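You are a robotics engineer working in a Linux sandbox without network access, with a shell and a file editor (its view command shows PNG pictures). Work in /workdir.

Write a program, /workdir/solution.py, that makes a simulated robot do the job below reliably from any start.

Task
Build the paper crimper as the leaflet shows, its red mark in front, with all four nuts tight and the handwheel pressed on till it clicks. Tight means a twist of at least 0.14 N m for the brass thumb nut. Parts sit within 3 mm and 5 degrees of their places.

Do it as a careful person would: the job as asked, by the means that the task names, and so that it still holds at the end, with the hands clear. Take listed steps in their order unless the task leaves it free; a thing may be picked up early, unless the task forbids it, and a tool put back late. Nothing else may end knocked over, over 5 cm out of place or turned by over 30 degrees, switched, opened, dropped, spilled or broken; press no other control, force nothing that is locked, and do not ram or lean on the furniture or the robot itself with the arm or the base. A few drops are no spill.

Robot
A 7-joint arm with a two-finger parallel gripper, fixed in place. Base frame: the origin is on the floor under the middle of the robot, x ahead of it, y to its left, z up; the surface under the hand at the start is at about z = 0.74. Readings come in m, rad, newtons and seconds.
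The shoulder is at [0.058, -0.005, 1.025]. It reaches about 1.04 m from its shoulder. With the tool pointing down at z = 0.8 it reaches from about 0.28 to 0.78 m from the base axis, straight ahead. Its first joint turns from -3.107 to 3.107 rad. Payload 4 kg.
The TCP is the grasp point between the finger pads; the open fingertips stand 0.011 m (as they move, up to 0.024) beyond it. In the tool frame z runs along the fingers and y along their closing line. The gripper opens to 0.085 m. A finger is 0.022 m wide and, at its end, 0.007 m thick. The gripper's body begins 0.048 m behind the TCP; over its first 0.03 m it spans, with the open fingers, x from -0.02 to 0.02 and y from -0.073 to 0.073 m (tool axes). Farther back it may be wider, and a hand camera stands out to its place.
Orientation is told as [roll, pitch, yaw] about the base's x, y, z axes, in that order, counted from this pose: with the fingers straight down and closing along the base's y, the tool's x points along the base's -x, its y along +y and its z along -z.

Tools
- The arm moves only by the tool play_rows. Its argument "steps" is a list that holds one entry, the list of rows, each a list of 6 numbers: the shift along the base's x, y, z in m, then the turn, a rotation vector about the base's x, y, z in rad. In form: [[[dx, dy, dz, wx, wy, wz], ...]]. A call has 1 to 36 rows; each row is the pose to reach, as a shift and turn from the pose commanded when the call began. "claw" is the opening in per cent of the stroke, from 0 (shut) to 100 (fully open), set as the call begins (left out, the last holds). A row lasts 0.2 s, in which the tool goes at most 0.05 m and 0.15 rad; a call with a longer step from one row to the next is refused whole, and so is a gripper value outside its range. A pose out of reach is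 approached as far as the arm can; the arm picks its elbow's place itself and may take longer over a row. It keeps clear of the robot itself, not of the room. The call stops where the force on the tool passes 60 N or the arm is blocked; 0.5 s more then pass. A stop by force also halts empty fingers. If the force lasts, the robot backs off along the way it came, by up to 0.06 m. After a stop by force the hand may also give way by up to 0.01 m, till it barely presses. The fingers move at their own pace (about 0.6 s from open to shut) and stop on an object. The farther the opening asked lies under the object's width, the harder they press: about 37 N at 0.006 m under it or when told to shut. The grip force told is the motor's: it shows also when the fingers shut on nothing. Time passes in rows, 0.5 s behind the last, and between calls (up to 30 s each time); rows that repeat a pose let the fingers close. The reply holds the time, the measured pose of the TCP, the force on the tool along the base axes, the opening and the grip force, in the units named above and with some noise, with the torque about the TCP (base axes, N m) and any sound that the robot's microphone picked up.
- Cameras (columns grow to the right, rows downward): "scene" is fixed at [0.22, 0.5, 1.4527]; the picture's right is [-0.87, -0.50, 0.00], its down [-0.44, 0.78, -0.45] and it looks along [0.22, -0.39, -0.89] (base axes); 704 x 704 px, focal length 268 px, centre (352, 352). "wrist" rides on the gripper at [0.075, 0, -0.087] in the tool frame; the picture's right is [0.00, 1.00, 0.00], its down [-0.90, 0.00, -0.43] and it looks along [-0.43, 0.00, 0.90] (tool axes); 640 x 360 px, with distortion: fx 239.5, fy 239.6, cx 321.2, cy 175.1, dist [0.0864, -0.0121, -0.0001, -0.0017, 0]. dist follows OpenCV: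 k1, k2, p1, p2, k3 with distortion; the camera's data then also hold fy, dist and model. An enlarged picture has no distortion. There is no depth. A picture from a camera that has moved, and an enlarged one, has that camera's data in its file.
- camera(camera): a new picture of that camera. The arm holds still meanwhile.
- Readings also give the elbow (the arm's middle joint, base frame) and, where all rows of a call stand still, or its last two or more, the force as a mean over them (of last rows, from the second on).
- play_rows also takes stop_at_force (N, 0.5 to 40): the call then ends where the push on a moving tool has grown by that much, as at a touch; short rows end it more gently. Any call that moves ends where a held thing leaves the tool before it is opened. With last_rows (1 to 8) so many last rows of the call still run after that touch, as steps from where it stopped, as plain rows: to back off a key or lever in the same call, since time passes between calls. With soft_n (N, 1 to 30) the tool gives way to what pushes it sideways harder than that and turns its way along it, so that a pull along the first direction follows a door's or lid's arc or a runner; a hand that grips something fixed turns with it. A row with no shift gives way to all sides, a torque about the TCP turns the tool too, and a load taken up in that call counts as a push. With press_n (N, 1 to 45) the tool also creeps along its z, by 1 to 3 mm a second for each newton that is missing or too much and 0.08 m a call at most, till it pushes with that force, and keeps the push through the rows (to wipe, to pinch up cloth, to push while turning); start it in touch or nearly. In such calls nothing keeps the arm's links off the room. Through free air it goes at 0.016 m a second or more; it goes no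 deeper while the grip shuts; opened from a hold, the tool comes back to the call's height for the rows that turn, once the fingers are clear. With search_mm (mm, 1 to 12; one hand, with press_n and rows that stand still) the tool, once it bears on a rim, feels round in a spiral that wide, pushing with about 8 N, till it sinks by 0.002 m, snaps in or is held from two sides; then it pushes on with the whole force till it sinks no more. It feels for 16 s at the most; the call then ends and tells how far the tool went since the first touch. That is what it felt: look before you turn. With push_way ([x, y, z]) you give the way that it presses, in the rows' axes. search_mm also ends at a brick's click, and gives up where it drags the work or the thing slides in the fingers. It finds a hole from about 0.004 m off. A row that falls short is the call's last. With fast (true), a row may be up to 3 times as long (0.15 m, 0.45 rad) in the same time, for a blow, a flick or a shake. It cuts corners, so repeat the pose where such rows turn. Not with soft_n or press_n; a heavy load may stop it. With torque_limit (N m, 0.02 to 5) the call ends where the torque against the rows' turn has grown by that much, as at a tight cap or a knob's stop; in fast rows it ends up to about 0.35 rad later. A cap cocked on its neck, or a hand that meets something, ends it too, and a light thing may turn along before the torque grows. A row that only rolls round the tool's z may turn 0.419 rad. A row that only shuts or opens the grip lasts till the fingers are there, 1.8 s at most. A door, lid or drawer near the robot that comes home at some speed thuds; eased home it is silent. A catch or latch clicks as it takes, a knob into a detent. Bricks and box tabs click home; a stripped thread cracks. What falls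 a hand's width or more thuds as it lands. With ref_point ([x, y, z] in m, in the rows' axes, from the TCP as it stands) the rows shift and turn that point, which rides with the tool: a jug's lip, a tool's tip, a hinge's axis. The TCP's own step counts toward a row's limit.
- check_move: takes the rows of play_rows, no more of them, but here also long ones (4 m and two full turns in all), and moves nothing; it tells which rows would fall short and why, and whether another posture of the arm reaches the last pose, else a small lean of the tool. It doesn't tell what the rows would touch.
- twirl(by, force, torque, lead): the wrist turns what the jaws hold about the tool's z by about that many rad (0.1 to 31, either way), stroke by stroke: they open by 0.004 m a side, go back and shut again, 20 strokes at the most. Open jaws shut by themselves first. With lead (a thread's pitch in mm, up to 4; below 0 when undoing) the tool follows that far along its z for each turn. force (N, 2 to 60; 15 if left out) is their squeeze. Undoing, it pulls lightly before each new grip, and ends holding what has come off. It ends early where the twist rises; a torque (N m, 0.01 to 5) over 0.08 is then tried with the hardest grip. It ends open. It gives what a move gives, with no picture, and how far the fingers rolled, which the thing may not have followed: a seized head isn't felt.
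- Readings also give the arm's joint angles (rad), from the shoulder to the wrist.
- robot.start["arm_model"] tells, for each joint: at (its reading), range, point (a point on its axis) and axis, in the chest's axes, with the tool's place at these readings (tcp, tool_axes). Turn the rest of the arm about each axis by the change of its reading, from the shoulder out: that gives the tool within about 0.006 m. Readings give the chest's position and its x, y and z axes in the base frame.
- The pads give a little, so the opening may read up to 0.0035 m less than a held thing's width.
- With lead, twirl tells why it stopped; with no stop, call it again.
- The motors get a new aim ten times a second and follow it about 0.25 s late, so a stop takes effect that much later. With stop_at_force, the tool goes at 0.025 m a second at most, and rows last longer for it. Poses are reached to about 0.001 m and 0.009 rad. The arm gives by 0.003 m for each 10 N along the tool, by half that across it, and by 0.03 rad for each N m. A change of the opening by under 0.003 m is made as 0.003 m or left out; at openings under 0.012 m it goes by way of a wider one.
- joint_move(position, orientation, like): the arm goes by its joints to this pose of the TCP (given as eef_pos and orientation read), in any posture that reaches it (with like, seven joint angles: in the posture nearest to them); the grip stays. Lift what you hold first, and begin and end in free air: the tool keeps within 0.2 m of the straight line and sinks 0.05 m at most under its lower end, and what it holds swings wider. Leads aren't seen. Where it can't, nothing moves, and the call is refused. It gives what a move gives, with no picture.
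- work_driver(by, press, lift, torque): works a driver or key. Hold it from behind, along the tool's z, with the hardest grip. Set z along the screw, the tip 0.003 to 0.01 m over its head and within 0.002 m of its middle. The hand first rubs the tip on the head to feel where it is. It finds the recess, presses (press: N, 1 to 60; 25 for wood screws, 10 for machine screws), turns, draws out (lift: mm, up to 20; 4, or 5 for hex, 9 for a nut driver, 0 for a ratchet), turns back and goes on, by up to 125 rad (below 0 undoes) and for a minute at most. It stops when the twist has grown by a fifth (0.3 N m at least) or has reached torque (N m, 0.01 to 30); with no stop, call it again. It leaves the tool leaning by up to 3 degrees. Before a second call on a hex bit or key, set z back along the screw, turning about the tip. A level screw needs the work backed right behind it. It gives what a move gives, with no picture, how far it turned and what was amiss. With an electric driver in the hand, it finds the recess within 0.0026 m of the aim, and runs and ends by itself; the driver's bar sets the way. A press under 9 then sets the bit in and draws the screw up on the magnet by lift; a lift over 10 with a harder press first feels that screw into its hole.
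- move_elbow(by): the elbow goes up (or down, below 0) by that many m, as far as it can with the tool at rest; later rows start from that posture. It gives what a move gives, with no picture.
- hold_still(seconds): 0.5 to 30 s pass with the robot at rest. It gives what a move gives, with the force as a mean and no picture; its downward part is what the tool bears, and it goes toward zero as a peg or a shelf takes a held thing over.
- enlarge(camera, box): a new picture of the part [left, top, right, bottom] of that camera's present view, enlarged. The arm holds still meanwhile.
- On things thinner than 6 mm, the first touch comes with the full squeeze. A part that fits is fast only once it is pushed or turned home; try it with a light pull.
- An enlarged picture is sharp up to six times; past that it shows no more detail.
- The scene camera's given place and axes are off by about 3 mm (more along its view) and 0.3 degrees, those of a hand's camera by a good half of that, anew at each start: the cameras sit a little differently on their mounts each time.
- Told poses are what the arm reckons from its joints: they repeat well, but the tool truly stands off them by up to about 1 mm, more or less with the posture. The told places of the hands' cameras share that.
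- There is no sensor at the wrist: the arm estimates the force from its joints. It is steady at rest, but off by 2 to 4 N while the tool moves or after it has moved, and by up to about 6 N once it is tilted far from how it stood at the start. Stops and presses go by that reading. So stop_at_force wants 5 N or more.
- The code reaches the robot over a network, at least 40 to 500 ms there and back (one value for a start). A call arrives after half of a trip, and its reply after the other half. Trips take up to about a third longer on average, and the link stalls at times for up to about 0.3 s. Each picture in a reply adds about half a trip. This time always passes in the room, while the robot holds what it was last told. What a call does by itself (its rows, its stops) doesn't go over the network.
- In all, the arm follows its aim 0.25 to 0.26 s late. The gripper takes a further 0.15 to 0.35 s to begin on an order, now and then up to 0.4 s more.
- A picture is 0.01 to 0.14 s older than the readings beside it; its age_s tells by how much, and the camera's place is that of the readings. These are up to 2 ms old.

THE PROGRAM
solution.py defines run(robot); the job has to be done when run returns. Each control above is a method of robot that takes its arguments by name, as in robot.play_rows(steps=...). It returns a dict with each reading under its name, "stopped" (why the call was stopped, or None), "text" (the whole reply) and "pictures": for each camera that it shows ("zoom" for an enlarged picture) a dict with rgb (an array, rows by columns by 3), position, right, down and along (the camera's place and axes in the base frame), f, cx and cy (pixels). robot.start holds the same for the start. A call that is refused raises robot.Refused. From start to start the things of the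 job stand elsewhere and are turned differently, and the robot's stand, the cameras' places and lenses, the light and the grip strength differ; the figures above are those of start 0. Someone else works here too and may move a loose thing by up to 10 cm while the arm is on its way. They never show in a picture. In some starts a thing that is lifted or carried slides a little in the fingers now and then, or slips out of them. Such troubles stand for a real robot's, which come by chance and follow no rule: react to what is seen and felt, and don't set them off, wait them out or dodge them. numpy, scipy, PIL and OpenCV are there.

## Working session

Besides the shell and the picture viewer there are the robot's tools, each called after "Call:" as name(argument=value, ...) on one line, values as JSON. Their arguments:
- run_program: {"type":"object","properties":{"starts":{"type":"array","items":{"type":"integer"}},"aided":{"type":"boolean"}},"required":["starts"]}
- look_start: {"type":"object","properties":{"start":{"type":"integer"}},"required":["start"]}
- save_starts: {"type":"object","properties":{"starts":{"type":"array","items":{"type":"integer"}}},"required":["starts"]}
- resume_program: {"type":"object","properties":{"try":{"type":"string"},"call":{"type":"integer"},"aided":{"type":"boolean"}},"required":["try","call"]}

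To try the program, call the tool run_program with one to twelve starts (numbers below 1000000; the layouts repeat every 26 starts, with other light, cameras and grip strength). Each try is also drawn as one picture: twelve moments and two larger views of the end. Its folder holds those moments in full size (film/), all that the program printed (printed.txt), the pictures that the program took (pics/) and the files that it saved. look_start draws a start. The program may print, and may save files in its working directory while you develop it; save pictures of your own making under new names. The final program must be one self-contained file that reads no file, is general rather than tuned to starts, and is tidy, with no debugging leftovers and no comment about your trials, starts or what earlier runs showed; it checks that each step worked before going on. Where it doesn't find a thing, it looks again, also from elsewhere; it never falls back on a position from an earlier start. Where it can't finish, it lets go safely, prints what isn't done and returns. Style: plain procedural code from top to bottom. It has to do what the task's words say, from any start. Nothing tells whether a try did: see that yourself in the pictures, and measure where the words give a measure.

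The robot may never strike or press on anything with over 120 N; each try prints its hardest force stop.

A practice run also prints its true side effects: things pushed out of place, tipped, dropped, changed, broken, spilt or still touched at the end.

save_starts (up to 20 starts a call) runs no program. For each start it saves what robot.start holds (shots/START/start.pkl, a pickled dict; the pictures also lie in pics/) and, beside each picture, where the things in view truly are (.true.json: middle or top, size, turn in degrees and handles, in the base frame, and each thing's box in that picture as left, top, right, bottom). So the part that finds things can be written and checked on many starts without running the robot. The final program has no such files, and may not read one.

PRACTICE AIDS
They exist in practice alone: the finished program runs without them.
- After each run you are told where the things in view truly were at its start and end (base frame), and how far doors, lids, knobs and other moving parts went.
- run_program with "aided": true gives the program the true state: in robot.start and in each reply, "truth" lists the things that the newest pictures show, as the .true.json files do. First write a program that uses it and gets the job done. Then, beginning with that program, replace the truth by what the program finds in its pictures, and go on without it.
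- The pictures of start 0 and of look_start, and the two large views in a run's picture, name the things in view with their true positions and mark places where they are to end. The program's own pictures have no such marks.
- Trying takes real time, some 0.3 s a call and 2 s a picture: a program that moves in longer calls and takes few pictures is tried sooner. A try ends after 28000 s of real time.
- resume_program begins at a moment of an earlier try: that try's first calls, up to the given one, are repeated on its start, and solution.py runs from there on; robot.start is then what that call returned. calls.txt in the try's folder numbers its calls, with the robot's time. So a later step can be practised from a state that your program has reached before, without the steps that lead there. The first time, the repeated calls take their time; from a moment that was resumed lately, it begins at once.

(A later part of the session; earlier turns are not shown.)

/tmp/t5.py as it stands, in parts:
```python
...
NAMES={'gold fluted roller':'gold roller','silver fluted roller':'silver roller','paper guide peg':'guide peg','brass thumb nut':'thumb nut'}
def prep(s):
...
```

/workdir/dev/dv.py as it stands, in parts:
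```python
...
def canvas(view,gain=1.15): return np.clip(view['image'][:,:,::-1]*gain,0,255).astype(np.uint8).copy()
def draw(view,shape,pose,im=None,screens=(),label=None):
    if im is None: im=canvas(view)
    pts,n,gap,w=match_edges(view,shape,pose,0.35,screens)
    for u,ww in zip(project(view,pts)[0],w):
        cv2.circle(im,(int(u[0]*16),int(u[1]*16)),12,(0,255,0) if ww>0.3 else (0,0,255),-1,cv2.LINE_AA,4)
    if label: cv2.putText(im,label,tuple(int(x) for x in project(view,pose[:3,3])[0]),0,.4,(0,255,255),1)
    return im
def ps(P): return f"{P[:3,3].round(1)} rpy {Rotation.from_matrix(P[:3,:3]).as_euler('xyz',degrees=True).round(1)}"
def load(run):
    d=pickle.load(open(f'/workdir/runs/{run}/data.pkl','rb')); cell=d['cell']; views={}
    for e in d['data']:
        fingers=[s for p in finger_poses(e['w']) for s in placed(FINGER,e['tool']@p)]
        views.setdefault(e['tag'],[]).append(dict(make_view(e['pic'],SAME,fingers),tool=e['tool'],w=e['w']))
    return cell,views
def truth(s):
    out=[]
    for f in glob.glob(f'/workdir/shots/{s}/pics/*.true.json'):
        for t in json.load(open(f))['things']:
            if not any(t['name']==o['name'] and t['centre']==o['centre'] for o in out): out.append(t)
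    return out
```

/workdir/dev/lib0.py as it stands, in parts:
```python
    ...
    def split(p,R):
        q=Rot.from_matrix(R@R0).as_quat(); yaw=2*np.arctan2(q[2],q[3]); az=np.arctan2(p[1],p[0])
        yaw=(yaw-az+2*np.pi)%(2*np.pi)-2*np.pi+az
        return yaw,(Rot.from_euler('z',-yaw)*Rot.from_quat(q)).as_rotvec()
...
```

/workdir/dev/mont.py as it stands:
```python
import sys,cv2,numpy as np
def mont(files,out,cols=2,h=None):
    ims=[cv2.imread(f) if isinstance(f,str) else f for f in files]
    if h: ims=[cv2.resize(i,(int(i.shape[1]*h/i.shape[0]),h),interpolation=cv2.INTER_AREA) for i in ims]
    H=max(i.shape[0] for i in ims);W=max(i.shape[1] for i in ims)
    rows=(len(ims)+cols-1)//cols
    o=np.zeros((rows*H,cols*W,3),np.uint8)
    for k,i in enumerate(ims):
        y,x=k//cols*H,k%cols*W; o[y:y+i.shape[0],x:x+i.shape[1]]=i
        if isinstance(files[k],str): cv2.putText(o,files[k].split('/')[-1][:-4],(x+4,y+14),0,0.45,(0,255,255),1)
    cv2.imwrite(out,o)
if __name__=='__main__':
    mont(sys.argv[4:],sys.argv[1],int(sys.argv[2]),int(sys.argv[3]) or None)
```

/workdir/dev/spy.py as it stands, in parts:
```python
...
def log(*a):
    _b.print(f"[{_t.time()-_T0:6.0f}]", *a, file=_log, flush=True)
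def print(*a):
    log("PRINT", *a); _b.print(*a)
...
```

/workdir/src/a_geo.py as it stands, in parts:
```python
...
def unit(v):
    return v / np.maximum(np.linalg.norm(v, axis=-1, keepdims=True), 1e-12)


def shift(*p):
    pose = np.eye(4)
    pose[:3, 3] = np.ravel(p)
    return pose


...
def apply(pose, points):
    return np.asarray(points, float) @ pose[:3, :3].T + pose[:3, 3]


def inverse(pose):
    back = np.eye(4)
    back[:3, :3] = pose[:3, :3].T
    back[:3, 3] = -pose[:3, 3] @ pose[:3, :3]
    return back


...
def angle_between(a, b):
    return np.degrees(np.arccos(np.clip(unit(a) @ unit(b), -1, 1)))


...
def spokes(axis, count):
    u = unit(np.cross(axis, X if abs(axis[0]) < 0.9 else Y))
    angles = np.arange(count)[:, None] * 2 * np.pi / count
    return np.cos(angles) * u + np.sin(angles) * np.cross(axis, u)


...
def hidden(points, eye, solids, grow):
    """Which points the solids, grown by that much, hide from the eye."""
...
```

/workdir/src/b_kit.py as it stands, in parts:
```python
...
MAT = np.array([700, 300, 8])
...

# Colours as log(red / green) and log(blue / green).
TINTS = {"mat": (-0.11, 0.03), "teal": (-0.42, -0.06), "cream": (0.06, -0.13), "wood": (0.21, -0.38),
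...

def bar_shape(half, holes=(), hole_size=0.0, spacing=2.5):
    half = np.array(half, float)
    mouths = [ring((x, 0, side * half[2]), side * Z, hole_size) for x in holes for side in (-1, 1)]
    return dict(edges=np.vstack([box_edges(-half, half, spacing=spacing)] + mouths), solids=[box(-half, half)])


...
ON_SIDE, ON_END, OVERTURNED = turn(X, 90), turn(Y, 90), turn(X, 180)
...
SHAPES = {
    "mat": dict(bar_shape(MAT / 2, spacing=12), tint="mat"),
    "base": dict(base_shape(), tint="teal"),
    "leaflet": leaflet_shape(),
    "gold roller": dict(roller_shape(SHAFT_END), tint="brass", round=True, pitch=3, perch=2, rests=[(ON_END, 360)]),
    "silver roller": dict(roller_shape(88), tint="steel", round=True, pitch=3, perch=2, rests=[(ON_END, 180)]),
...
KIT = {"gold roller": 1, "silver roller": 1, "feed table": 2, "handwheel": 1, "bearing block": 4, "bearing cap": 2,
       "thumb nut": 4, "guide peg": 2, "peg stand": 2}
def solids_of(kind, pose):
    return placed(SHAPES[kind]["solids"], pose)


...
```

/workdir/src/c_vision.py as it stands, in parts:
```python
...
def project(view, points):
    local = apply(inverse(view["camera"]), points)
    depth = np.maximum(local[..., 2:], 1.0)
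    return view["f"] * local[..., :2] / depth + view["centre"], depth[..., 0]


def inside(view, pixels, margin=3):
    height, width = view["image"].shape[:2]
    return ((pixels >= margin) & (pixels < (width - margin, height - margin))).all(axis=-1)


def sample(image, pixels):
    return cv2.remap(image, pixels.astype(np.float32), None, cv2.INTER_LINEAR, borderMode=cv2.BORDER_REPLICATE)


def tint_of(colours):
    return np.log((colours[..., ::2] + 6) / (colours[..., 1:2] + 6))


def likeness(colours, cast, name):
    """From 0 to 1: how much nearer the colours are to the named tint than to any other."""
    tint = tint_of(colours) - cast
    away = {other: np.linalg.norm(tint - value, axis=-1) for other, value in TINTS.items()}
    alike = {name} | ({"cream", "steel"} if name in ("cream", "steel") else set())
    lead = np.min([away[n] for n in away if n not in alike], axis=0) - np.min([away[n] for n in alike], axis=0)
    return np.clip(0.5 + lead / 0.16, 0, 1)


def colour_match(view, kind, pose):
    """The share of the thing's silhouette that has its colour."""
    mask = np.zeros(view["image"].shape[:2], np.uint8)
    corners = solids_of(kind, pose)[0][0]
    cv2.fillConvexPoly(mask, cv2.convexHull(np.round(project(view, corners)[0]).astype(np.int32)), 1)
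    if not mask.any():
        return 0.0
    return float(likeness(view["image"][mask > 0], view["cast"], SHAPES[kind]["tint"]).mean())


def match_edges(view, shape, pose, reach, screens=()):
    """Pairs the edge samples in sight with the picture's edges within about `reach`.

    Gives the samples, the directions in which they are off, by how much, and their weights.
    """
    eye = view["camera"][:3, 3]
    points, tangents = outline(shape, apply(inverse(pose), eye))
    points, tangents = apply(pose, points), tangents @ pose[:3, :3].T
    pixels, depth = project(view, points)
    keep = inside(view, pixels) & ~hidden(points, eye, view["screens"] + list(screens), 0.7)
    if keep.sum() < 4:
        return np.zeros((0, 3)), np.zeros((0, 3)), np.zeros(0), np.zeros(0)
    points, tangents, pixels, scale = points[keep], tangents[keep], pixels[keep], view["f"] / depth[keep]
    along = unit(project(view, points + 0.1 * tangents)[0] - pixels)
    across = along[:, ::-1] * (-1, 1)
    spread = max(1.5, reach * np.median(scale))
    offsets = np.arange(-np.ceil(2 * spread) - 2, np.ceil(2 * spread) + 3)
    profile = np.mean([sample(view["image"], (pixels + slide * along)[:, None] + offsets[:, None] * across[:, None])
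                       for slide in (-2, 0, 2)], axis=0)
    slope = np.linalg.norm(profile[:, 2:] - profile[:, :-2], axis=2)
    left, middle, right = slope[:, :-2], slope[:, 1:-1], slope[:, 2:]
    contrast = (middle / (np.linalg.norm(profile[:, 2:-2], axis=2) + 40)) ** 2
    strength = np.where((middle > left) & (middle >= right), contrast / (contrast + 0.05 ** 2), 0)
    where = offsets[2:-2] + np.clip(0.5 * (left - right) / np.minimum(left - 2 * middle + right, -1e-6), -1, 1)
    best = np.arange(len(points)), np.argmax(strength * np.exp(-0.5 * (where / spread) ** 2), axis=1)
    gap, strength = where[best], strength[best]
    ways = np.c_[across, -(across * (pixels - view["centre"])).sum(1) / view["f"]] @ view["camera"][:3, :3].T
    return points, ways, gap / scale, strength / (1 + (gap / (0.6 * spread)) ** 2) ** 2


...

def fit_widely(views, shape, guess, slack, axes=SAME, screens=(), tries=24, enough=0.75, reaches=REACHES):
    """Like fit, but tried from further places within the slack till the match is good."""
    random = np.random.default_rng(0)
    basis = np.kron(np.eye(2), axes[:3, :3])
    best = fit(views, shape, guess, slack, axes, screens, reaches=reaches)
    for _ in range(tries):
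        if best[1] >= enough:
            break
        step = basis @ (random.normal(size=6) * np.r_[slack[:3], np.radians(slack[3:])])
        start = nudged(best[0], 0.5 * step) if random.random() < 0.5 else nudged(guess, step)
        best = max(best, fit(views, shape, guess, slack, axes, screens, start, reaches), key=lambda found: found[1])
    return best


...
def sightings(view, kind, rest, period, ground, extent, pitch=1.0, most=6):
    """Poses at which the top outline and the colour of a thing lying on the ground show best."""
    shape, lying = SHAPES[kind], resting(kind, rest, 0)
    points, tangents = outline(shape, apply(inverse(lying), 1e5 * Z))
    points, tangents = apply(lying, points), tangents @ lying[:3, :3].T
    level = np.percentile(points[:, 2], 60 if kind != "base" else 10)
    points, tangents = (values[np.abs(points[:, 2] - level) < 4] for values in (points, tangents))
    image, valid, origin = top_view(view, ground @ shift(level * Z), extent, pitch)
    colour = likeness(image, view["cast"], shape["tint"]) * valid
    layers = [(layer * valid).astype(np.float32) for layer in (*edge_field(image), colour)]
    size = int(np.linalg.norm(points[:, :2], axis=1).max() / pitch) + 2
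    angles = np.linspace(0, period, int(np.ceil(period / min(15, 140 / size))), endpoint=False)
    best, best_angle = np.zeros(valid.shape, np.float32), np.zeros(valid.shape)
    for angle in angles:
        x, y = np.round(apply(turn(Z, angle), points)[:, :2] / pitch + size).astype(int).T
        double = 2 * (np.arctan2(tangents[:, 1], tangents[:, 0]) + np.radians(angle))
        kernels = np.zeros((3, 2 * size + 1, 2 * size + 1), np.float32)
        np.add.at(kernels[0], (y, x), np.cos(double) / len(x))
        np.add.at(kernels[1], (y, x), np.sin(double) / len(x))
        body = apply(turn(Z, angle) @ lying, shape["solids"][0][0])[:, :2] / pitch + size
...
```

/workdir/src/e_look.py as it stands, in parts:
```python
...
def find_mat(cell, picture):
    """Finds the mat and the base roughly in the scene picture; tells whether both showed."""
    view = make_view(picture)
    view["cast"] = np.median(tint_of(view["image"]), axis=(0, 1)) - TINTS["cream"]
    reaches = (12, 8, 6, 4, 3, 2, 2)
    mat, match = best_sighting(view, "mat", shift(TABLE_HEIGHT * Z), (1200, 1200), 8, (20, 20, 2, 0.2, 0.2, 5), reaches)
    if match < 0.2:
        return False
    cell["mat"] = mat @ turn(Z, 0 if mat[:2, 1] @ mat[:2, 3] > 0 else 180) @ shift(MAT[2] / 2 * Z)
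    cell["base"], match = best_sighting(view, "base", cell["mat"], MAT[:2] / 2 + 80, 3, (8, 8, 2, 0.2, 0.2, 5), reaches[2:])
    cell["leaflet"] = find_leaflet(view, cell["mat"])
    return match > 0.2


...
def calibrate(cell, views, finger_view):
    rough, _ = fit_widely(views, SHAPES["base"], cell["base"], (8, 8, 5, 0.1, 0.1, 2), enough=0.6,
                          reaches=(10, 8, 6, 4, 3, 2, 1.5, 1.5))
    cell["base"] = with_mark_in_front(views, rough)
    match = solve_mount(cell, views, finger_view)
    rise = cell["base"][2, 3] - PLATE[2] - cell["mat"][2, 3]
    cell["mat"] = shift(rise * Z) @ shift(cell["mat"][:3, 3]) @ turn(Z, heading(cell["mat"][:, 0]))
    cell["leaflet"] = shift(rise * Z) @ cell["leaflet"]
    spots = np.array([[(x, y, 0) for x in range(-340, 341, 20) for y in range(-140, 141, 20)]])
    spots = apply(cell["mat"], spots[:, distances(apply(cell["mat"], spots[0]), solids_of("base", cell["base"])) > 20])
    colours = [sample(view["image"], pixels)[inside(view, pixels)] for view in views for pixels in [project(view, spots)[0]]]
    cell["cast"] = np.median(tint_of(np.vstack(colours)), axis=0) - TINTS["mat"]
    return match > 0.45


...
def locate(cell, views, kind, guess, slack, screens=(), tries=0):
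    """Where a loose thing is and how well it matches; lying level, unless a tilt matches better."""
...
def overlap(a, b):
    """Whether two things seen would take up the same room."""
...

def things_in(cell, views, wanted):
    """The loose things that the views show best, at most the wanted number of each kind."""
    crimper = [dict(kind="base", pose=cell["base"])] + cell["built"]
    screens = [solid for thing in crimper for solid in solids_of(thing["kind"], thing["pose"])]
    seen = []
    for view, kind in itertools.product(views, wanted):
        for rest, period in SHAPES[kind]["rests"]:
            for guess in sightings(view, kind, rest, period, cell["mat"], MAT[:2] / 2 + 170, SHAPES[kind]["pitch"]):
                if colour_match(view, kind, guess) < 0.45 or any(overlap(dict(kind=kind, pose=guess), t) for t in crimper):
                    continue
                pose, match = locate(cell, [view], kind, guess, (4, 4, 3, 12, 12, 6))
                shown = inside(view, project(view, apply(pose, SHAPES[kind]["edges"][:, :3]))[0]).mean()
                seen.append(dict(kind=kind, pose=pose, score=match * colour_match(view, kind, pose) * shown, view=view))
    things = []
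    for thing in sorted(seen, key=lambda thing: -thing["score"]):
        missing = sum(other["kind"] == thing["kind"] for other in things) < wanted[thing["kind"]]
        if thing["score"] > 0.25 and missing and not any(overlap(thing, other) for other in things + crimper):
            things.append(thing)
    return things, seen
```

View /tmp/s5.png

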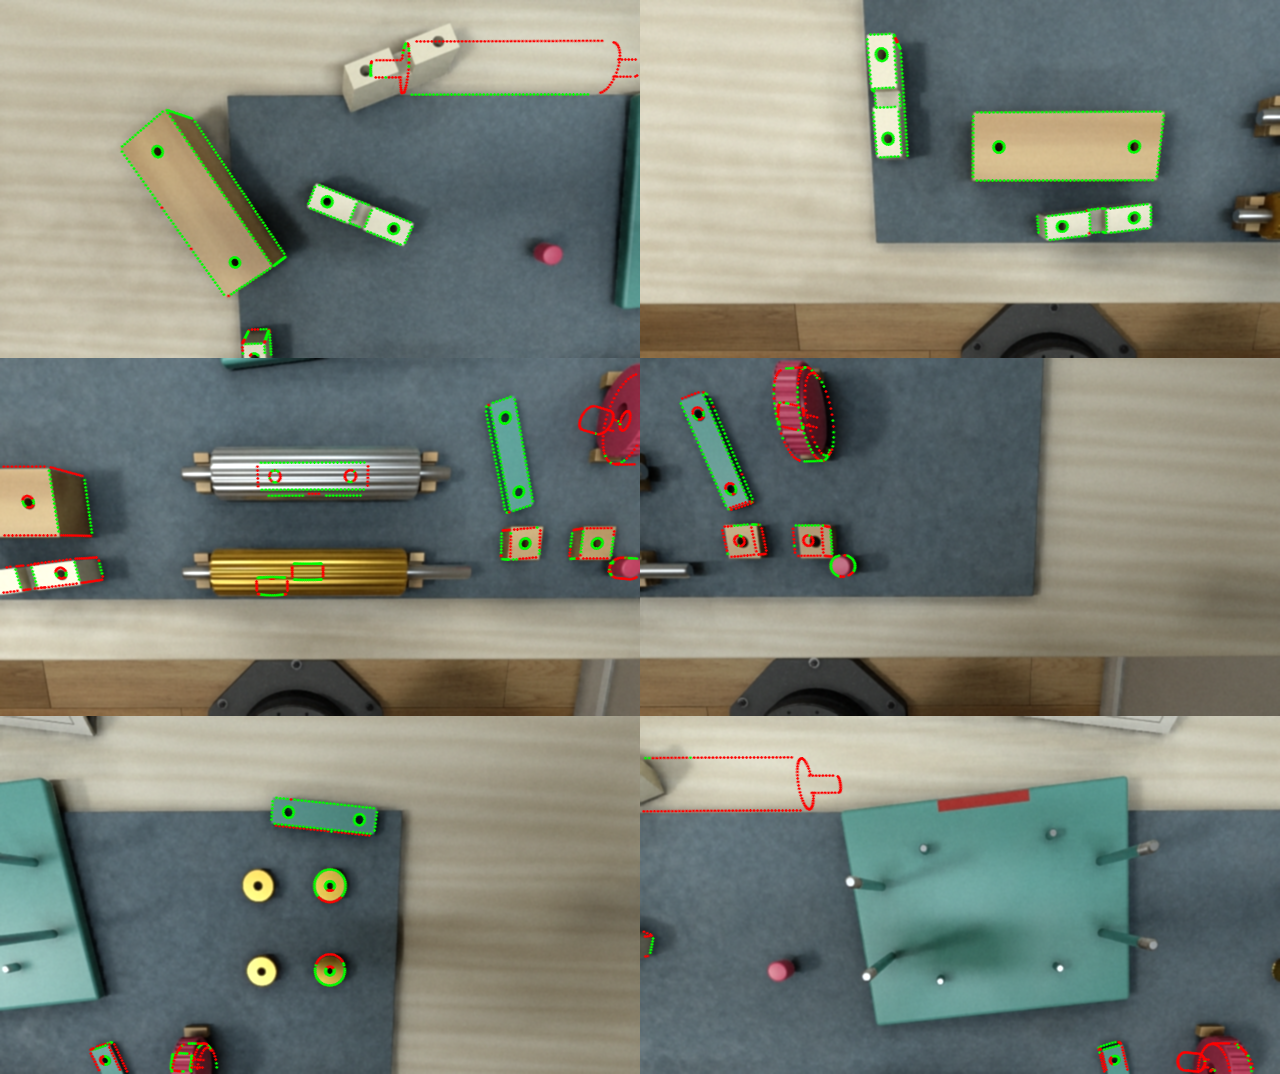

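```bash
cd /workdir && cat > /tmp/t6.py <<'E'
exec(open('/tmp/t5.py').read().split("if __name__")[0])
import io,contextlib
acc={}
for s in [0,1,2,3,4,5,6,7,8,9,11]:
    with contextlib.redirect_stdout(io.StringIO()): cell,V=prep(s)
    pickle.dump((cell,V),open(f'/tmp/prep{s}.pkl','wb'))
    for t in truth(s):
        k=NAMES.get(t['name'],t['name']); c=1000*np.array(t['centre'])
        if k not in KIT: continue
        r={'thumb nut':8,'guide peg':3,'bearing cap':5,'bearing block':6}.get(k,11)
        for v in V['survey']:
            u=project(v,c+(4 if k in('thumb nut','guide peg','bearing cap') else 10)*Z+r*spokes(Z,16))[0]
            if inside(v,u).all(): acc.setdefault(k,[]).append(np.median(tint_of(sample(v['image'],u[None])[0]),0)-cell['cast'])
    for v in V['survey']:
        u=project(v,apply(cell['mat'],[(-250,190,-8),(320,190,-8),(0,170,-8),(400,0,-8)]))[0]
        for a in u[inside(v,u)]: acc.setdefault('table',[]).append(tint_of(sample(v['image'],a[None,None])[0,0])-cell['cast'])
for k,a in acc.items():
    a=np.array(a); a=a[np.argsort(np.linalg.norm(a,axis=1))]; print(k,len(a),a[np.linspace(0,len(a)-1,8).astype(int)].round(2).tolist())
E
python3 /tmp/t6.py
```

```text
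bearing block 62 [[0.03, -0.09], [0.03, -0.12], [0.05, -0.12], [0.06, -0.13], [0.06, -0.13], [0.07, -0.13], [0.07, -0.14], [0.06, -0.17]]
silver roller 11 [[-0.01, -0.0], [-0.01, -0.01], [-0.02, -0.0], [0.01, -0.02], [0.01, -0.03], [0.02, -0.03], [0.0, -0.03], [-0.01, -0.04]]
gold roller 11 [[0.24, -0.98], [0.29, -1.02], [0.28, -1.05], [0.26, -1.08], [0.29, -1.08], [0.31, -1.17], [0.3, -1.19], [0.3, -1.23]]
feed table 26 [[0.13, -0.25], [0.14, -0.28], [0.16, -0.29], [0.16, -0.3], [0.17, -0.31], [0.17, -0.32], [0.2, -0.32], [0.19, -0.35]]
guide peg 36 [[0.55, 0.15], [0.61, 0.14], [0.66, 0.17], [0.75, 0.2], [0.83, 0.24], [0.91, 0.26], [0.93, 0.3], [1.15, 0.28]]
bearing cap 38 [[-0.26, -0.05], [-0.34, -0.07], [-0.39, -0.07], [-0.46, -0.09], [-0.49, -0.09], [-0.49, -0.09], [-0.51, -0.13], [-0.55, -0.1]]
thumb nut 33 [[0.08, -0.46], [0.06, -0.56], [0.07, -0.62], [0.11, -0.69], [0.1, -0.75], [0.2, -0.85], [0.19, -0.88], [0.2, -0.97]]
table 55 [[0.05, -0.07], [0.04, -0.12], [0.05, -0.13], [0.06, -0.13], [0.05, -0.14], [0.05, -0.14], [0.06, -0.15], [0.08, -0.17]]
```

```bash
cd /workdir && python3 - <<'E'
p='src/b_kit.py'; s=open(p).read()
i=s.index('# Colours as'); j=s.index('def bar_shape')
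s=s[:i]+'''# Colours as log(red / green) and log(blue / green), each from its palest to its deepest.
TINTS = {"mat": ((-0.06, 0.01), (-0.16, 0.05)), "teal": ((-0.26, -0.04), (-0.65, -0.12)),
         "cream": ((0.03, -0.08), (0.09, -0.18)), "wood": ((0.14, -0.27), (0.27, -0.5)),
         "brass": ((0.05, -0.45), (0.35, -1.4)), "red": ((0.45, 0.12), (1.3, 0.33)),
         "steel": ((-0.02, 0.01), (0.03, -0.05))}


'''+s[j:]
open(p,'w').write(s)
p='src/c_vision.py'; s=open(p).read()
i=s.index('def likeness'); j=s.index('def match_edges')
s=s[:i]+'''def likeness(colours, cast, name):
    """From 0 to 1: how near the colours are to the named tint."""
    tint, (pale, deep) = tint_of(colours) - cast, np.array(TINTS[name])
    nearest = pale + np.clip((tint - pale) @ (deep - pale) / np.sum((deep - pale) ** 2), 0, 1)[..., None] * (deep - pale)
    leeway = 0.035 + 0.14 * np.linalg.norm(nearest, axis=-1)
    return np.clip(2 - np.linalg.norm(tint - nearest, axis=-1) / leeway, 0, 1)


def colour_cast(colours, name):
    """The camera's colour cast, from colours that mostly have the named tint."""
    return np.median(tint_of(colours).reshape(-1, 2), axis=0) - np.mean(TINTS[name], axis=0)


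def colour_match(view, kind, pose, screens=()):
    """The share of the thing's body that has its colour, less where its surroundings have it too."""
    body = SHAPES[kind]["solids"][0][0]
    rim = cv2.convexHull(project(view, apply(pose, body))[0].astype(np.float32))[:, 0]
    rim = np.vstack([np.linspace(a, b, 5)[1:] for a, b in zip(rim, np.roll(rim, 1, axis=0))])
    middle, depth = project(view, pose[:3, 3])
    shares = []
    for pixels in (np.vstack([middle + part * (rim - middle) for part in (0.45, 0.65, 0.85)]),
                   rim + unit(rim - middle) * 5 * view["f"] / depth):
        points = apply(view["camera"], depth * np.c_[(pixels - view["centre"]) / view["f"], np.ones(len(pixels))])
        pixels = pixels[inside(view, pixels) & ~hidden(points, view["camera"][:3, 3], view["screens"] + list(screens), 0)]
        if len(pixels) == 0:
            return shares[0] if shares else 0.0
        shares.append(likeness(sample(view["image"], pixels[None]), view["cast"], SHAPES[kind]["tint"]).mean())
    return shares[0] * (1 if SHAPES[kind]["tint"] == "cream" else min(1, 1.3 - 1.2 * shares[1]))


'''+s[j:]
s=s.replace('''def fit_widely(''','''def evidence(view, kind, pose, screens=()):
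    """From 0 to 1: how surely the view shows the thing there, by its colour and its edges every way."""
    _, ways, _, weight = match_edges(view, SHAPES[kind], pose, 0.5, screens)
    ways = unit(ways @ view["camera"][:3, :2])
    shares = (ways @ spokes(Z, 16)[:8, :2].T) ** 4
    weakest = (weight @ shares / (shares.sum(axis=0) + 1)).min()
    return np.sqrt(weakest * weight.sum() / max(len(weight), 30) * min(1, colour_match(view, kind, pose, screens) / 0.7) ** 2)


def fit_widely(''')
s=s.replace('''    colour = likeness(image, view["cast"], shape["tint"]) * valid
''','''    colour = likeness(image, view["cast"], shape["tint"]) * valid
    if colour.sum() * pitch ** 2 < 60:
        return []
''')
open(p,'w').write(s)
p='src/e_look.py'; s=open(p).read()
s=s.replace('''np.median(tint_of(view["image"]), axis=(0, 1)) - TINTS["cream"]''','''colour_cast(view["image"], "cream")''')
s=s.replace('''np.median(tint_of(np.vstack(colours)), axis=0) - TINTS["mat"]''','''colour_cast(np.vstack(colours), "mat")''')
i=s.index('def things_in')
s=s[:i]+'''def by_colour(view, kind):
    """The view with nothing in it but where the thing's colour is."""
    mask = likeness(view["image"], view["cast"], SHAPES[kind]["tint"]).astype(np.float32)
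    return dict(view, image=np.dstack([150 * cv2.GaussianBlur(mask, (0, 0), 1.0)] * 3))


def ways_round(kind, pose):
    """The pose, and the pose end for end if that looks nearly the same."""
    return [pose, pose @ OVERTURNED] if kind in ("gold roller", "handwheel", "guide peg") else [pose]


def identify(cell, view, kind, guess, slack, screens=(), tries=0):
    """The thing as it shows near the guess, with the evidence for it as its score."""
    if SHAPES[kind]["tint"] == "red":
        guess, _ = fit_widely([by_colour(view, kind)], SHAPES[kind], guess, slack, tries=tries + 4, enough=1,
                              reaches=(8, 6, 4, 3, 2, 1.5, 1))
    poses = [locate(cell, [view], kind, pose, slack, screens, tries)[0] for pose in ways_round(kind, guess)]
    return max((dict(kind=kind, pose=pose, score=evidence(view, kind, pose, screens)) for pose in poses),
               key=lambda thing: thing["score"])


def things_in(cell, views, wanted):
    """The loose things that the views show best, at most the wanted number of each kind."""
    crimper = [dict(kind="base", pose=cell["base"])] + cell["built"]
    screens = [solid for thing in crimper for solid in solids_of(thing["kind"], thing["pose"])]
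    things, seen = [], []
    for way in range(3):
        short = [kind for kind in wanted if sum(t["kind"] == kind and t["score"] > 0.55 for t in things) < wanted[kind]]
        for view, kind in itertools.product(views, short):
            for rest, period in SHAPES[kind]["rests"][way:way + 1]:
                for guess in sightings(view, kind, rest, period, cell["mat"], MAT[:2] / 2 + 170, SHAPES[kind]["pitch"]):
                    if colour_match(view, kind, guess, screens) > 0.3:
                        thing = identify(cell, view, kind, guess, (4, 4, 3, 12, 12, 8), screens)
                        pixels = project(view, apply(thing["pose"], SHAPES[kind]["edges"][:, :3]))[0]
                        seen.append(dict(thing, score=thing["score"] * inside(view, pixels).mean() ** 0.5))
        things = []
        for thing in sorted(seen, key=lambda thing: -thing["score"] * len(SHAPES[thing["kind"]]["edges"]) ** 0.1):
            missing = sum(other["kind"] == thing["kind"] for other in things) < wanted[thing["kind"]]
            if thing["score"] > 0.3 and missing and not any(overlap(thing, other) for other in things + crimper):
                things.append(thing)
    return things, seen
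'''
open(p,'w').write(s)
E
cat > /tmp/t7.py <<'E'
exec(open('dev/dv.py').read())
NAMES={'gold fluted roller':'gold roller','silver fluted roller':'silver roller','paper guide peg':'guide peg','brass thumb nut':'thumb nut'}
for s in map(int,sys.argv[1:]):
    cell,V=pickle.load(open(f'/tmp/prep{s}.pkl','rb')); t=time.time()
    things,seen=things_in(cell,V['survey'],KIT)
    print('START',s,'time',round(time.time()-t,1),len(seen),len(things),'base z',cell['base'][2,3].round(1))
    tr=truth(s); line_=[]
    for th in sorted(things,key=lambda t:t['kind']):
        c=[t for t in tr if NAMES.get(t['name'],t['name'])==th['kind']]
        P=th['pose']@shift(0,0,{'guide peg':-6,'gold roller':12}.get(th['kind'],0))
        t=min(c,key=lambda t:np.linalg.norm(1000*np.array(t['centre'])-P[:3,3])) if c else None
        e=None if t is None else np.linalg.norm(P[:3,3]-1000*np.array(t['centre'])-[0,0,cell['base'][2,3]-762])
        tilt=angle_between(P[:3,2],Z)
        if e is None or e>2 or abs(tilt-t['tilt'])>3 or th['score']<.55: print('  ',th['kind'].ljust(14),round(th['score'],2),ps(inverse(cell['mat'])@th['pose']),'' if t is None else f"err {e:.1f} tilt {tilt:.0f} true {t['tilt']}")
    rej=[x for x in seen if not any(overlap(x,t) and x['kind']==t['kind'] for t in things)]
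    print('   missing',{k:n-sum(t['kind']==k for t in things) for k,n in KIT.items() if n>sum(t['kind']==k for t in things)},'rejected',[(x['kind'],round(float(x['score']),2)) for x in sorted(rej,key=lambda x:-x['score'])[:3]])
    ims=[]
    for v in V['survey']:
        im=canvas(v)
        for th in things: draw(v,SHAPES[th['kind']],th['pose'],im)
        ims.append(im)
    mont(ims,f'/tmp/s{s}.png',2)
    cell['loose']=things; pickle.dump(cell,open(f'/tmp/cell{s}.pkl','wb'))
E
export OMP_NUM_THREADS=1; (python3 /tmp/t7.py 0 1 2 3 4 > /tmp/o1 2>&1 & python3 /tmp/t7.py 5 6 7 8 9 11 > /tmp/o2 2>&1; wait); cat /tmp/o1 /tmp/o2
```

```text
START 0 time 20.2 136 18 base z 761.5
   gold roller    0.44 [  -4.7 -131.5   15.8] rpy [-90.   86.1 -88.8] err 2.1 tilt 90 true 90
   guide peg      0.64 [154.9 -77.8   6.8] rpy [-180.     0.    -0.1] err 6.0 tilt 180 true 0
   guide peg      0.57 [192.1 -17.   18.5] rpy [11.4  3.2  0.2] err 76.5 tilt 12 true 0
   peg stand      0.48 [ 146.7 -110.1    8. ] rpy [ 0.   0.  -6.4] 
   peg stand      0.43 [ 196.3 -110.2    8. ] rpy [ 0.   0.  -3.5] 
   silver roller  0.61 [  0.4 -65.6  14.9] rpy [-90.   78.5 -89.9] err 2.2 tilt 90 true 90
   thumb nut      0.56 [300.7  39.9   2.6] rpy [-2.9 -0.5  0. ] err 60.3 tilt 3 true 0
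   thumb nut      0.48 [300.8 100.3   2.2] rpy [ 1.3 -3.2 -0. ] err 2.8 tilt 3 true 0
   thumb nut      0.47 [250.2 100.    1.9] rpy [-2.   1.3 -0. ] err 3.2 tilt 2 true 0
   thumb nut      0.43 [241.7  27.7   5.3] rpy [ 0.   0.  -0.1] err 1.2 tilt 0 true 0
   missing {'handwheel': 1} rejected [('handwheel', 0.48), ('guide peg', 0.46), ('guide peg', 0.44)]
START 1 time 25.0 160 18 base z 761.7
   gold roller    0.54 [  -5.3 -129.2   15.3] rpy [90.  85.4 89.8] err 1.9 tilt 90 true 90
   guide peg      0.73 [135.2 -37.9   7.4] rpy [-2.9  4.8 -0.2] err 12.4 tilt 6 true 0
   guide peg      0.69 [ 296.9 -128.9    7.1] rpy [-4.  -0.4 -0. ] err 12.0 tilt 4 true 0
   handwheel      0.57 [195.5 -31.1  22.4] rpy [96.2 84.3 96.3] 
   peg stand      0.43 [ 192.3 -109.8   10.3] rpy [ 0.9 -4.5 -2.4] 
   peg stand      0.41 [ 143.6 -110.2    8. ] rpy [ 0.  -0.   4.4] 
   thumb nut      0.51 [299.7 100.1   1.5] rpy [ 1.7 -1.8 -0. ] err 3.6 tilt 2 true 0
   thumb nut      0.49 [299.5  40.4   5.3] rpy [ 0. -0. -0.] err 44.5 tilt 0 true 0
   thumb nut      0.49 [249.4  99.8   2.6] rpy [-0.5  3.2 -0. ] err 2.6 tilt 3 true 0
   thumb nut      0.47 [255.5  50.3   3.5] rpy [3.6 0.6 0. ] err 1.7 tilt 4 true 0
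   missing {'silver roller': 1} rejected [('guide peg', 0.53), ('guide peg', 0.53), ('guide peg', 0.49)]
START 2 time 19.0 131 19 base z 761.3
   bearing block  0.65 [-253.7  159.7   14.7] rpy [-0.7 10.9 83.5] err 3.4 tilt 11 true 11
   bearing block  0.64 [-215.2   -2.8   16. ] rpy [ -0.   0. 135.] err 2.5 tilt 0 true 0
   bearing block  0.64 [-342.3   14.8   15.9] rpy [-0.5  0.4 20. ] err 2.2 tilt 1 true 0
   bearing cap    0.74 [142.5 -11.3   4. ] rpy [ -0.   0. 138.] err 2.5 tilt 0 true 0
   bearing cap    0.68 [348.2 147.7   4. ] rpy [-0.  -0.  60.6] err 2.2 tilt 0 true 0
   feed table     0.82 [-220.4  -85.5   21.1] rpy [-0.8 -0.5 -0.1] err 2.9 tilt 1 true 0
   feed table     0.71 [-343.4  130.    20.1] rpy [ 0.4  0.8 26.4] err 3.1 tilt 1 true 0
   gold roller    0.53 [  -5.3 -129.1   15.5] rpy [90.  82.4 89.8] err 2.5 tilt 90 true 90
   guide peg      0.63 [ 215.9 -147.9   19. ] rpy [ 0.  -0.  -0.1] err 2.4 tilt 0 true 0
   guide peg      0.58 [156.8 -85.5   6.8] rpy [-180.    -0.    -0.5] err 2.8 tilt 180 true 0
   handwheel      0.57 [195.6 -30.6  22.3] rpy [93.4 79.9 93.4] 
   peg stand      0.45 [ 143.6 -110.1    8. ] rpy [ 0.  -0.  -5.6] 
   peg stand      0.45 [ 192.2 -109.8   10.3] rpy [ 1.3 -4.7 -2. ] 
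   silver roller  0.56 [ -0.3 -65.7  14.8] rpy [-90.   83.6 -90. ] err 3.2 tilt 90 true 90
   thumb nut      0.58 [300.4  99.9   1.3] rpy [-0.6 -0.8  0. ] err 4.2 tilt 1 true 0
   thumb nut      0.56 [300.4  39.2   3.2] rpy [-9.2 -1.4  0.1] err 47.9 tilt 9 true 0
   thumb nut      0.51 [249.5  99.9   2.2] rpy [0.9 6.3 0.1] err 3.8 tilt 6 true 0
   thumb nut      0.48 [249.5  39.    3.1] rpy [-10.1   7.3  -0.6] err 3.6 tilt 12 true 0
   missing {} rejected [('guide peg', 0.48), ('guide peg', 0.48), ('bearing cap', 0.43)]
START 3 time 23.9 159 19 base z 762.4
   bearing cap    0.53 [ 214.3 -153.7    3.8] rpy [14.1 -8.1 28.9] err 1.3 tilt 16 true 17
   guide peg      0.72 [ 225.  -101.4    6.8] rpy [-180.     0.     0.2] err 7.8 tilt 180 true 0
   guide peg      0.63 [126.6 -13.6   6.8] rpy [-180.     0.     0.1] err 6.2 tilt 180 true 0
   handwheel      0.54 [195.7 -31.5  22.6] rpy [94.7 83.1 94.9] 
   peg stand      0.47 [ 195.6 -110.3    8. ] rpy [0.  0.  6.2] 
   peg stand      0.39 [ 146.2 -110.4    8. ] rpy [ 0.   0.  -3.9] 
   silver roller  0.54 [ -0.2 -65.6  14.4] rpy [-90.   81.  -89.8] err 2.7 tilt 90 true 90
   thumb nut      0.52 [300.6 100.4   1.1] rpy [ 3.3 -1.  -0. ] err 4.2 tilt 3 true 0
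   thumb nut      0.49 [249.7 100.    2.5] rpy [1.9 7.9 0.1] err 2.5 tilt 8 true 0
   thumb nut      0.44 [290.5  26.7   5.3] rpy [ 0.  0. -0.] err 43.7 tilt 0 true 0
   thumb nut      0.43 [250.6  40.6   5.3] rpy [0. 0. 0.] err 2.0 tilt 0 true 0
   missing {} rejected [('guide peg', 0.54), ('guide peg', 0.44), ('bearing cap', 0.41)]
START 4 time 29.8 208 18 base z 760.9
   bearing block  0.53 [-371.3   83.9   -0. ] rpy [ 90.   -0.  -81.8] err 0.6 tilt 90 true 90
   gold roller    0.56 [  -4.7 -128.6   15.3] rpy [90.  83.7 89.9] err 2.2 tilt 90 true 90
   guide peg      0.65 [314.4 135.2   6.8] rpy [-180.   -0.    0.] err 3.0 tilt 180 true 0
   guide peg      0.56 [191.7 -17.2  18. ] rpy [10.7  2.9  0.2] err 192.0 tilt 11 true 0
   peg stand      0.45 [ 195.5 -109.9    8. ] rpy [ 0.  -0.  -6.1] 
   peg stand      0.43 [ 146.  -109.8    8. ] rpy [ 0.  -0.   4.6] 
   silver roller  0.53 [  0.2 -65.3  14.8] rpy [-90.   86.9 -90.3] err 2.4 tilt 90 true 90
   thumb nut      0.66 [319.9  44.    2.6] rpy [-8.2 -4.3  0.3] err 58.5 tilt 9 true 0
   thumb nut      0.51 [300.6  99.8   1.5] rpy [-0.8 -1.9  0. ] err 3.7 tilt 2 true 0
   thumb nut      0.48 [250.2  99.9   1.7] rpy [ 1.2 -0.5  0. ] err 3.5 tilt 1 true 0
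   thumb nut      0.46 [250.2  40.2   3.1] rpy [ 6.4 -2.9 -0.6] err 2.5 tilt 7 true 0
   missing {'handwheel': 1} rejected [('handwheel', 0.49), ('bearing cap', 0.42), ('guide peg', 0.41)]
START 5 time 29.8 191 18 base z 763.1
   bearing block  0.3 [-34.3 -68.9  13. ] rpy [179.1  -1.1   0. ] err 175.2 tilt 179 true 0
   guide peg      0.63 [ 217.6 -126.3    6.8] rpy [-180.     0.     0.4] err 8.3 tilt 180 true 0
   guide peg      0.59 [-122.1   41.5    6.8] rpy [-180.     0.    -0.2] err 6.2 tilt 180 true 0
   handwheel      0.55 [191.5 -31.6  22.2] rpy [95.3 83.8 95.5] 
   peg stand      0.45 [ 142.3 -110.6    8. ] rpy [-0.   0.  -5.3] 
   peg stand      0.43 [ 192.3 -110.4   10.1] rpy [ 0.   1.5 -3.5] 
   thumb nut      0.55 [296.5  40.3   2.2] rpy [ 0.5 -1.1 -0. ] err 51.2 tilt 1 true 0
   thumb nut      0.52 [296.3 100.5   1.8] rpy [ 2.7 -1.2 -0. ] err 3.3 tilt 3 true 0
   thumb nut      0.43 [246.5  40.7   5.3] rpy [ 0.   0.  -0.1] err 1.2 tilt 0 true 0
   thumb nut      0.42 [246.5 100.    5.3] rpy [0. 0. 0.] err 0.7 tilt 0 true 0
   missing {'silver roller': 1} rejected [('guide peg', 0.55), ('guide peg', 0.43), ('peg stand', 0.34)]
START 6 time 22.8 155 18 base z 760.3
   bearing block  0.61 [-317.   -87.9   17.9] rpy [  0.9   1.  121.6] err 2.1 tilt 1 true 0
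   bearing cap    0.51 [359.1 159.8   2.3] rpy [ 7.7  5.8 68.7] err 1.8 tilt 10 true 16
   feed table     0.75 [-220.4    0.5   21.5] rpy [-0.2 -0.3  0.3] err 2.1 tilt 0 true 0
   feed table     0.72 [-314.6   22.    22.4] rpy [ 2.7  0.  93.7] err 2.6 tilt 3 true 0
   gold roller    0.41 [  -4.7 -127.9   14.8] rpy [90.  88.4 89. ] err 2.8 tilt 90 true 90
   guide peg      0.82 [ 296.7 -104.2    6.8] rpy [180.  -0.   0.] err 1.2 tilt 180 true 0
   guide peg      0.63 [ 229.8 -110.6    6.8] rpy [180.   -0.    0.2] err 8.8 tilt 180 true 0
   handwheel      0.49 [195.1 -31.6  22.6] rpy [93.4 82.3 93.7] 
   peg stand      0.45 [ 193.3 -109.     9.9] rpy [ 0.8 -5.  -2.6] 
   peg stand      0.44 [ 144.2 -109.5    8. ] rpy [-0.  -0.  -5.1] 
   thumb nut      0.53 [300.1  99.9   2.4] rpy [-0.4 -1.6  0. ] err 3.2 tilt 2 true 0
   thumb nut      0.51 [249.1  99.7   2.1] rpy [-0.6  7.  -0. ] err 2.9 tilt 7 true 0
   thumb nut      0.51 [300.2  39.6   3.9] rpy [-6.8 -0.5  0. ] err 52.0 tilt 7 true 0
   thumb nut      0.46 [249.9  39.4   3.1] rpy [-4.3  1.  -0.1] err 2.6 tilt 4 true 0
   missing {'silver roller': 1} rejected [('guide peg', 0.44), ('guide peg', 0.43), ('guide peg', 0.39)]
START 7 time 22.0 144 18 base z 761.6
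   bearing cap    0.5 [ 248.1 -159.9   -4. ] rpy [-0. -0. 34.] err 6.2 tilt 0 true 14
   bearing cap    0.38 [352.  149.9   4.9] rpy [-4.5  1.6 86.9] err 5.0 tilt 5 true 37
   gold roller    0.38 [   2.6 -128.8   14. ] rpy [16.8 77.6 17.9] err 12.8 tilt 78 true 90
   guide peg      0.74 [218.2  92.5   6.8] rpy [-180.    -0.    -0.1] err 8.0 tilt 180 true 0
   handwheel      0.54 [190.2 -31.5  22.6] rpy [96.2 84.3 96.4] 
   peg stand      0.47 [ 140.8 -110.4    8. ] rpy [ 0.  -0.  -6.8] 
   peg stand      0.45 [ 190.4 -110.3    8. ] rpy [ 0.  -0.  -6.2] 
   thumb nut      0.53 [295.5  39.6   3.5] rpy [-6.8 -1.1  0.1] err 54.2 tilt 7 true 0
   thumb nut      0.51 [295.4 100.    1.9] rpy [ 1.  -0.5 -0. ] err 3.3 tilt 1 true 0
   thumb nut      0.49 [244.5  99.8   2. ] rpy [2.  4.7 0.1] err 3.0 tilt 5 true 0
   thumb nut      0.49 [243.6  56.3   3.2] rpy [-7.5  8.4 -0.6] err 1.9 tilt 11 true 0
   missing {'silver roller': 1} rejected [('guide peg', 0.43), ('guide peg', 0.42), ('guide peg', 0.33)]
START 8 time 25.7 177 18 base z 762.2
   bearing cap    0.63 [141.  -13.1   5.6] rpy [  1.2   0.9 120.3] err 2.5 tilt 2 true 0
   bearing cap    0.54 [344.3 145.7   4. ] rpy [ 0.   0.  10.2] err 0.4 tilt 0 true 0
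   gold roller    0.45 [  -4.6 -131.9   15.2] rpy [ 90.   89.8 -90. ] err 24.0 tilt 90 true 90
   handwheel      0.54 [196.3 -31.6  22.3] rpy [92.1 79.  92.2] 
   peg stand      0.45 [ 196.2 -110.4    8. ] rpy [-0.   0.  -7.5] 
   peg stand      0.41 [ 145.3 -110.7    8.7] rpy [-1.1 11.1  1.1] 
   thumb nut      0.51 [250.2  39.    3.9] rpy [-10.7   7.7  -0.7] err 1.5 tilt 13 true 0
   thumb nut      0.51 [300.7  99.7   1.7] rpy [-0.6  1.6 -0. ] err 3.4 tilt 2 true 0
   thumb nut      0.51 [300.8  39.7   4. ] rpy [-5.2 -0.8  0. ] err 51.0 tilt 5 true 0
   thumb nut      0.49 [250.   99.7   1.9] rpy [-0.3  3.8 -0. ] err 3.1 tilt 4 true 0
   missing {'silver roller': 1} rejected [('guide peg', 0.54), ('guide peg', 0.48), ('bearing cap', 0.33)]
START 9 time 28.8 166 18 base z 761.2
   bearing cap    0.58 [153.9  34.9   6.3] rpy [4.9 0.5 8.9] err 3.5 tilt 5 true 0
   gold roller    0.43 [  -5.3 -129.    14.7] rpy [90.  82.9 89.2] err 2.4 tilt 90 true 90
   guide peg      0.36 [ 242.1 -128.2    7.5] rpy [-2.7  7.6  0. ] err 12.0 tilt 8 true 0
   handwheel      0.54 [195.5 -30.7  23.1] rpy [95.6 84.8 95.3] 
   peg stand      0.43 [ 143.6 -111.     8. ] rpy [-0.  -0.   5.3] 
   peg stand      0.43 [ 193.3 -111.2    8. ] rpy [-0. -0. -5.] 
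   thumb nut      0.53 [299.2  39.4   3.7] rpy [-11.5  -2.8   0.3] err 48.7 tilt 12 true 0
   thumb nut      0.51 [248.5  39.4   3.6] rpy [-11.4   6.5  -0.6] err 2.4 tilt 13 true 0
   thumb nut      0.51 [248.7 100.3   2. ] rpy [2.6 5.  0.1] err 3.3 tilt 6 true 0
   thumb nut      0.48 [299.4 100.    1.6] rpy [-0.8  1.5 -0. ] err 3.7 tilt 2 true 0
   missing {'silver roller': 1} rejected [('guide peg', 0.53), ('guide peg', 0.53), ('guide peg', 0.47)]
START 11 time 28.3 173 17 base z 762.4
   guide peg      0.83 [194.6 159.    5.8] rpy [-0.2  0.9 -0.3] err 6.7 tilt 1 true 0
   guide peg      0.68 [ 299.1 -130.     7.3] rpy [-6.8 -0.9  0.7] err 12.1 tilt 7 true 0
   handwheel      0.56 [195.1 -31.4  21.5] rpy [92.9 82.5 93. ] 
   peg stand      0.46 [ 145.7 -110.4    8. ] rpy [0.  0.  5.9] 
   peg stand      0.45 [ 192.7 -109.6   10.5] rpy [ 0.7 -4.5 -3.2] 
   silver roller  0.48 [ -0.1 -65.9  14.5] rpy [-90.   81.7 -89.8] err 2.6 tilt 90 true 90
   thumb nut      0.51 [299.9  99.6   1.9] rpy [ 0.2 -2.8 -0. ] err 3.1 tilt 3 true 0
   thumb nut      0.5 [249.4  39.2   3.7] rpy [-6.8  4.  -0.2] err 1.4 tilt 8 true 0
   thumb nut      0.5 [231.1 117.6   2.3] rpy [1.7 3.1 0.1] err 2.8 tilt 4 true 0
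   thumb nut      0.49 [299.7  40.1   5.3] rpy [-0.  0. -0.] err 50.4 tilt 0 true 0
   missing {'gold roller': 1, 'feed table': 1} rejected [('guide peg', 0.55), ('guide peg', 0.49), ('guide peg', 0.48)]
```

```bash
cd /workdir && cat > /tmp/t8.py <<'E'
exec(open('dev/dv.py').read())
ims=[]
for s,kind,vi in [(1,'silver roller',2),(11,'gold roller',2),(11,'feed table',0),(5,'bearing block',0),(7,'bearing cap',4),(8,'gold roller',2)]:
    cell,V=pickle.load(open(f'/tmp/prep{s}.pkl','rb')); v=V['survey'][vi]; im=canvas(v)
    rest,period=SHAPES[kind]['rests'][0]
    for g in sightings(v,kind,rest,period,cell['mat'],MAT[:2]/2+170,SHAPES[kind]['pitch']):
        th=identify(cell,v,kind,g,(4,4,3,12,12,8))
        print(s,kind,ps(inverse(cell['mat'])@g),'col %.2f'%colour_match(v,kind,g),'->',ps(inverse(cell['mat'])@th['pose']),'%.2f col %.2f'%(th['score'],colour_match(v,kind,th['pose'])))
        if th['score']>.15: draw(v,SHAPES[kind],th['pose'],im)
    ims.append(im)
mont(ims,'/tmp/a.png',2)
E
python3 /tmp/t8.py | cut -c1-170
```

```text
1 silver roller [-18.5 -64.2  15.5] rpy [-0. 90.  0.] col 0.81 -> [-19.4 -63.2  13.9] rpy [90.  89.  89.8] 0.26 col 0.81
1 silver roller [  -0.5 -205.2   15.5] rpy [-175.5   90.     0. ] col 0.78 -> [  -1.8 -209.2    7.8] rpy [ 90.   88.6 -92.2] 0.16 col 0.82
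11 gold roller [   9.6 -128.7   15.5] rpy [ 0. 90.  0.] col 0.72 -> [   5.8 -128.8   16.6] rpy [-130.    80.8   50.4] 0.25 col 0.72
11 feed table [-286.5    1.4   20.5] rpy [  0.    0.  174.7] col 0.87 -> [-285.9   -1.1   20.5] rpy [  0.   -0.  175.4] 0.21 col 0.92
5 bearing block [-262.4   70.6   16. ] rpy [  0.    0.  156.8] col 0.99 -> [-263.1   71.    16. ] rpy [  0.   -0.  158.5] 0.76 col 0.99
5 bearing block [-241.6  165.    16. ] rpy [ 0.   0.  17.4] col 1.00 -> [-239.3  167.9    8. ] rpy [ 0.   0.  20.7] 0.30 col 1.00
5 bearing block [-286.4  155.4   16. ] rpy [0.  0.  5.8] col 0.92 -> [-285.3  157.     8. ] rpy [0.  0.  6.8] 0.13 col 0.90
5 bearing block [-270.4  157.    16. ] rpy [0.  0.  5.8] col 0.97 -> [-270.3  157.7   15.9] rpy [ 5.5 -1.2  7. ] 0.15 col 0.99
5 bearing block [-195.2  177.8   16. ] rpy [ 0.   0.  11.6] col 1.00 -> [-193.4  180.4    8. ] rpy [ 0.   0.  10.2] 0.12 col 1.00
5 bearing block [-204.8  177.8   16. ] rpy [ 0.   0.  17.4] col 1.00 -> [-200.9  180.6    8. ] rpy [ 0.  0. 19.] 0.12 col 1.00
7 bearing cap [353.6 150.    4. ] rpy [ 0.   0.  87.1] col 0.91 -> [352.  149.9   4.9] rpy [-4.5  1.6 86.9] 0.38 col 0.99
7 bearing cap [ 91.2 100.4   4. ] rpy [ 0.   0.  87.1] col 0.47 -> [ 92.2 100.4   4.2] rpy [-22.9  -4.3  87.1] 0.23 col 0.51
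7 bearing cap [91.2 23.6  4. ] rpy [ 0.   0.  92.9] col 0.42 -> [92.7 24.   4.6] rpy [-22.3   3.4  92.5] 0.19 col 0.42
7 bearing cap [91.2 79.6  4. ] rpy [ 0.   0.  92.9] col 0.35 -> [92.  80.3  3.9] rpy [-22.8   4.3  92.9] 0.12 col 0.37
7 bearing cap [91.2 39.6  4. ] rpy [ 0.   0.  92.9] col 0.36 -> [92.3 39.2  4.2] rpy [-22.1   2.2  91.6] 0.12 col 0.35
7 bearing cap [78.4 73.2  4. ] rpy [ 0.   0.  87.1] col 0.20 -> [80.6 73.9  3.8] rpy [-19.1   0.4  90.4] 0.05 col 0.22
8 gold roller [  -3.6 -130.6   15.5] rpy [ 0. 90.  0.] col 1.00 -> [  -4.6 -131.9   15.2] rpy [ 90.   89.8 -90. ] 0.45 col 0.96<sys>:0: UserWarning: Gimbal lock detected. Setting third angle to zero since it is not possible to uniquely determine all angles.
```

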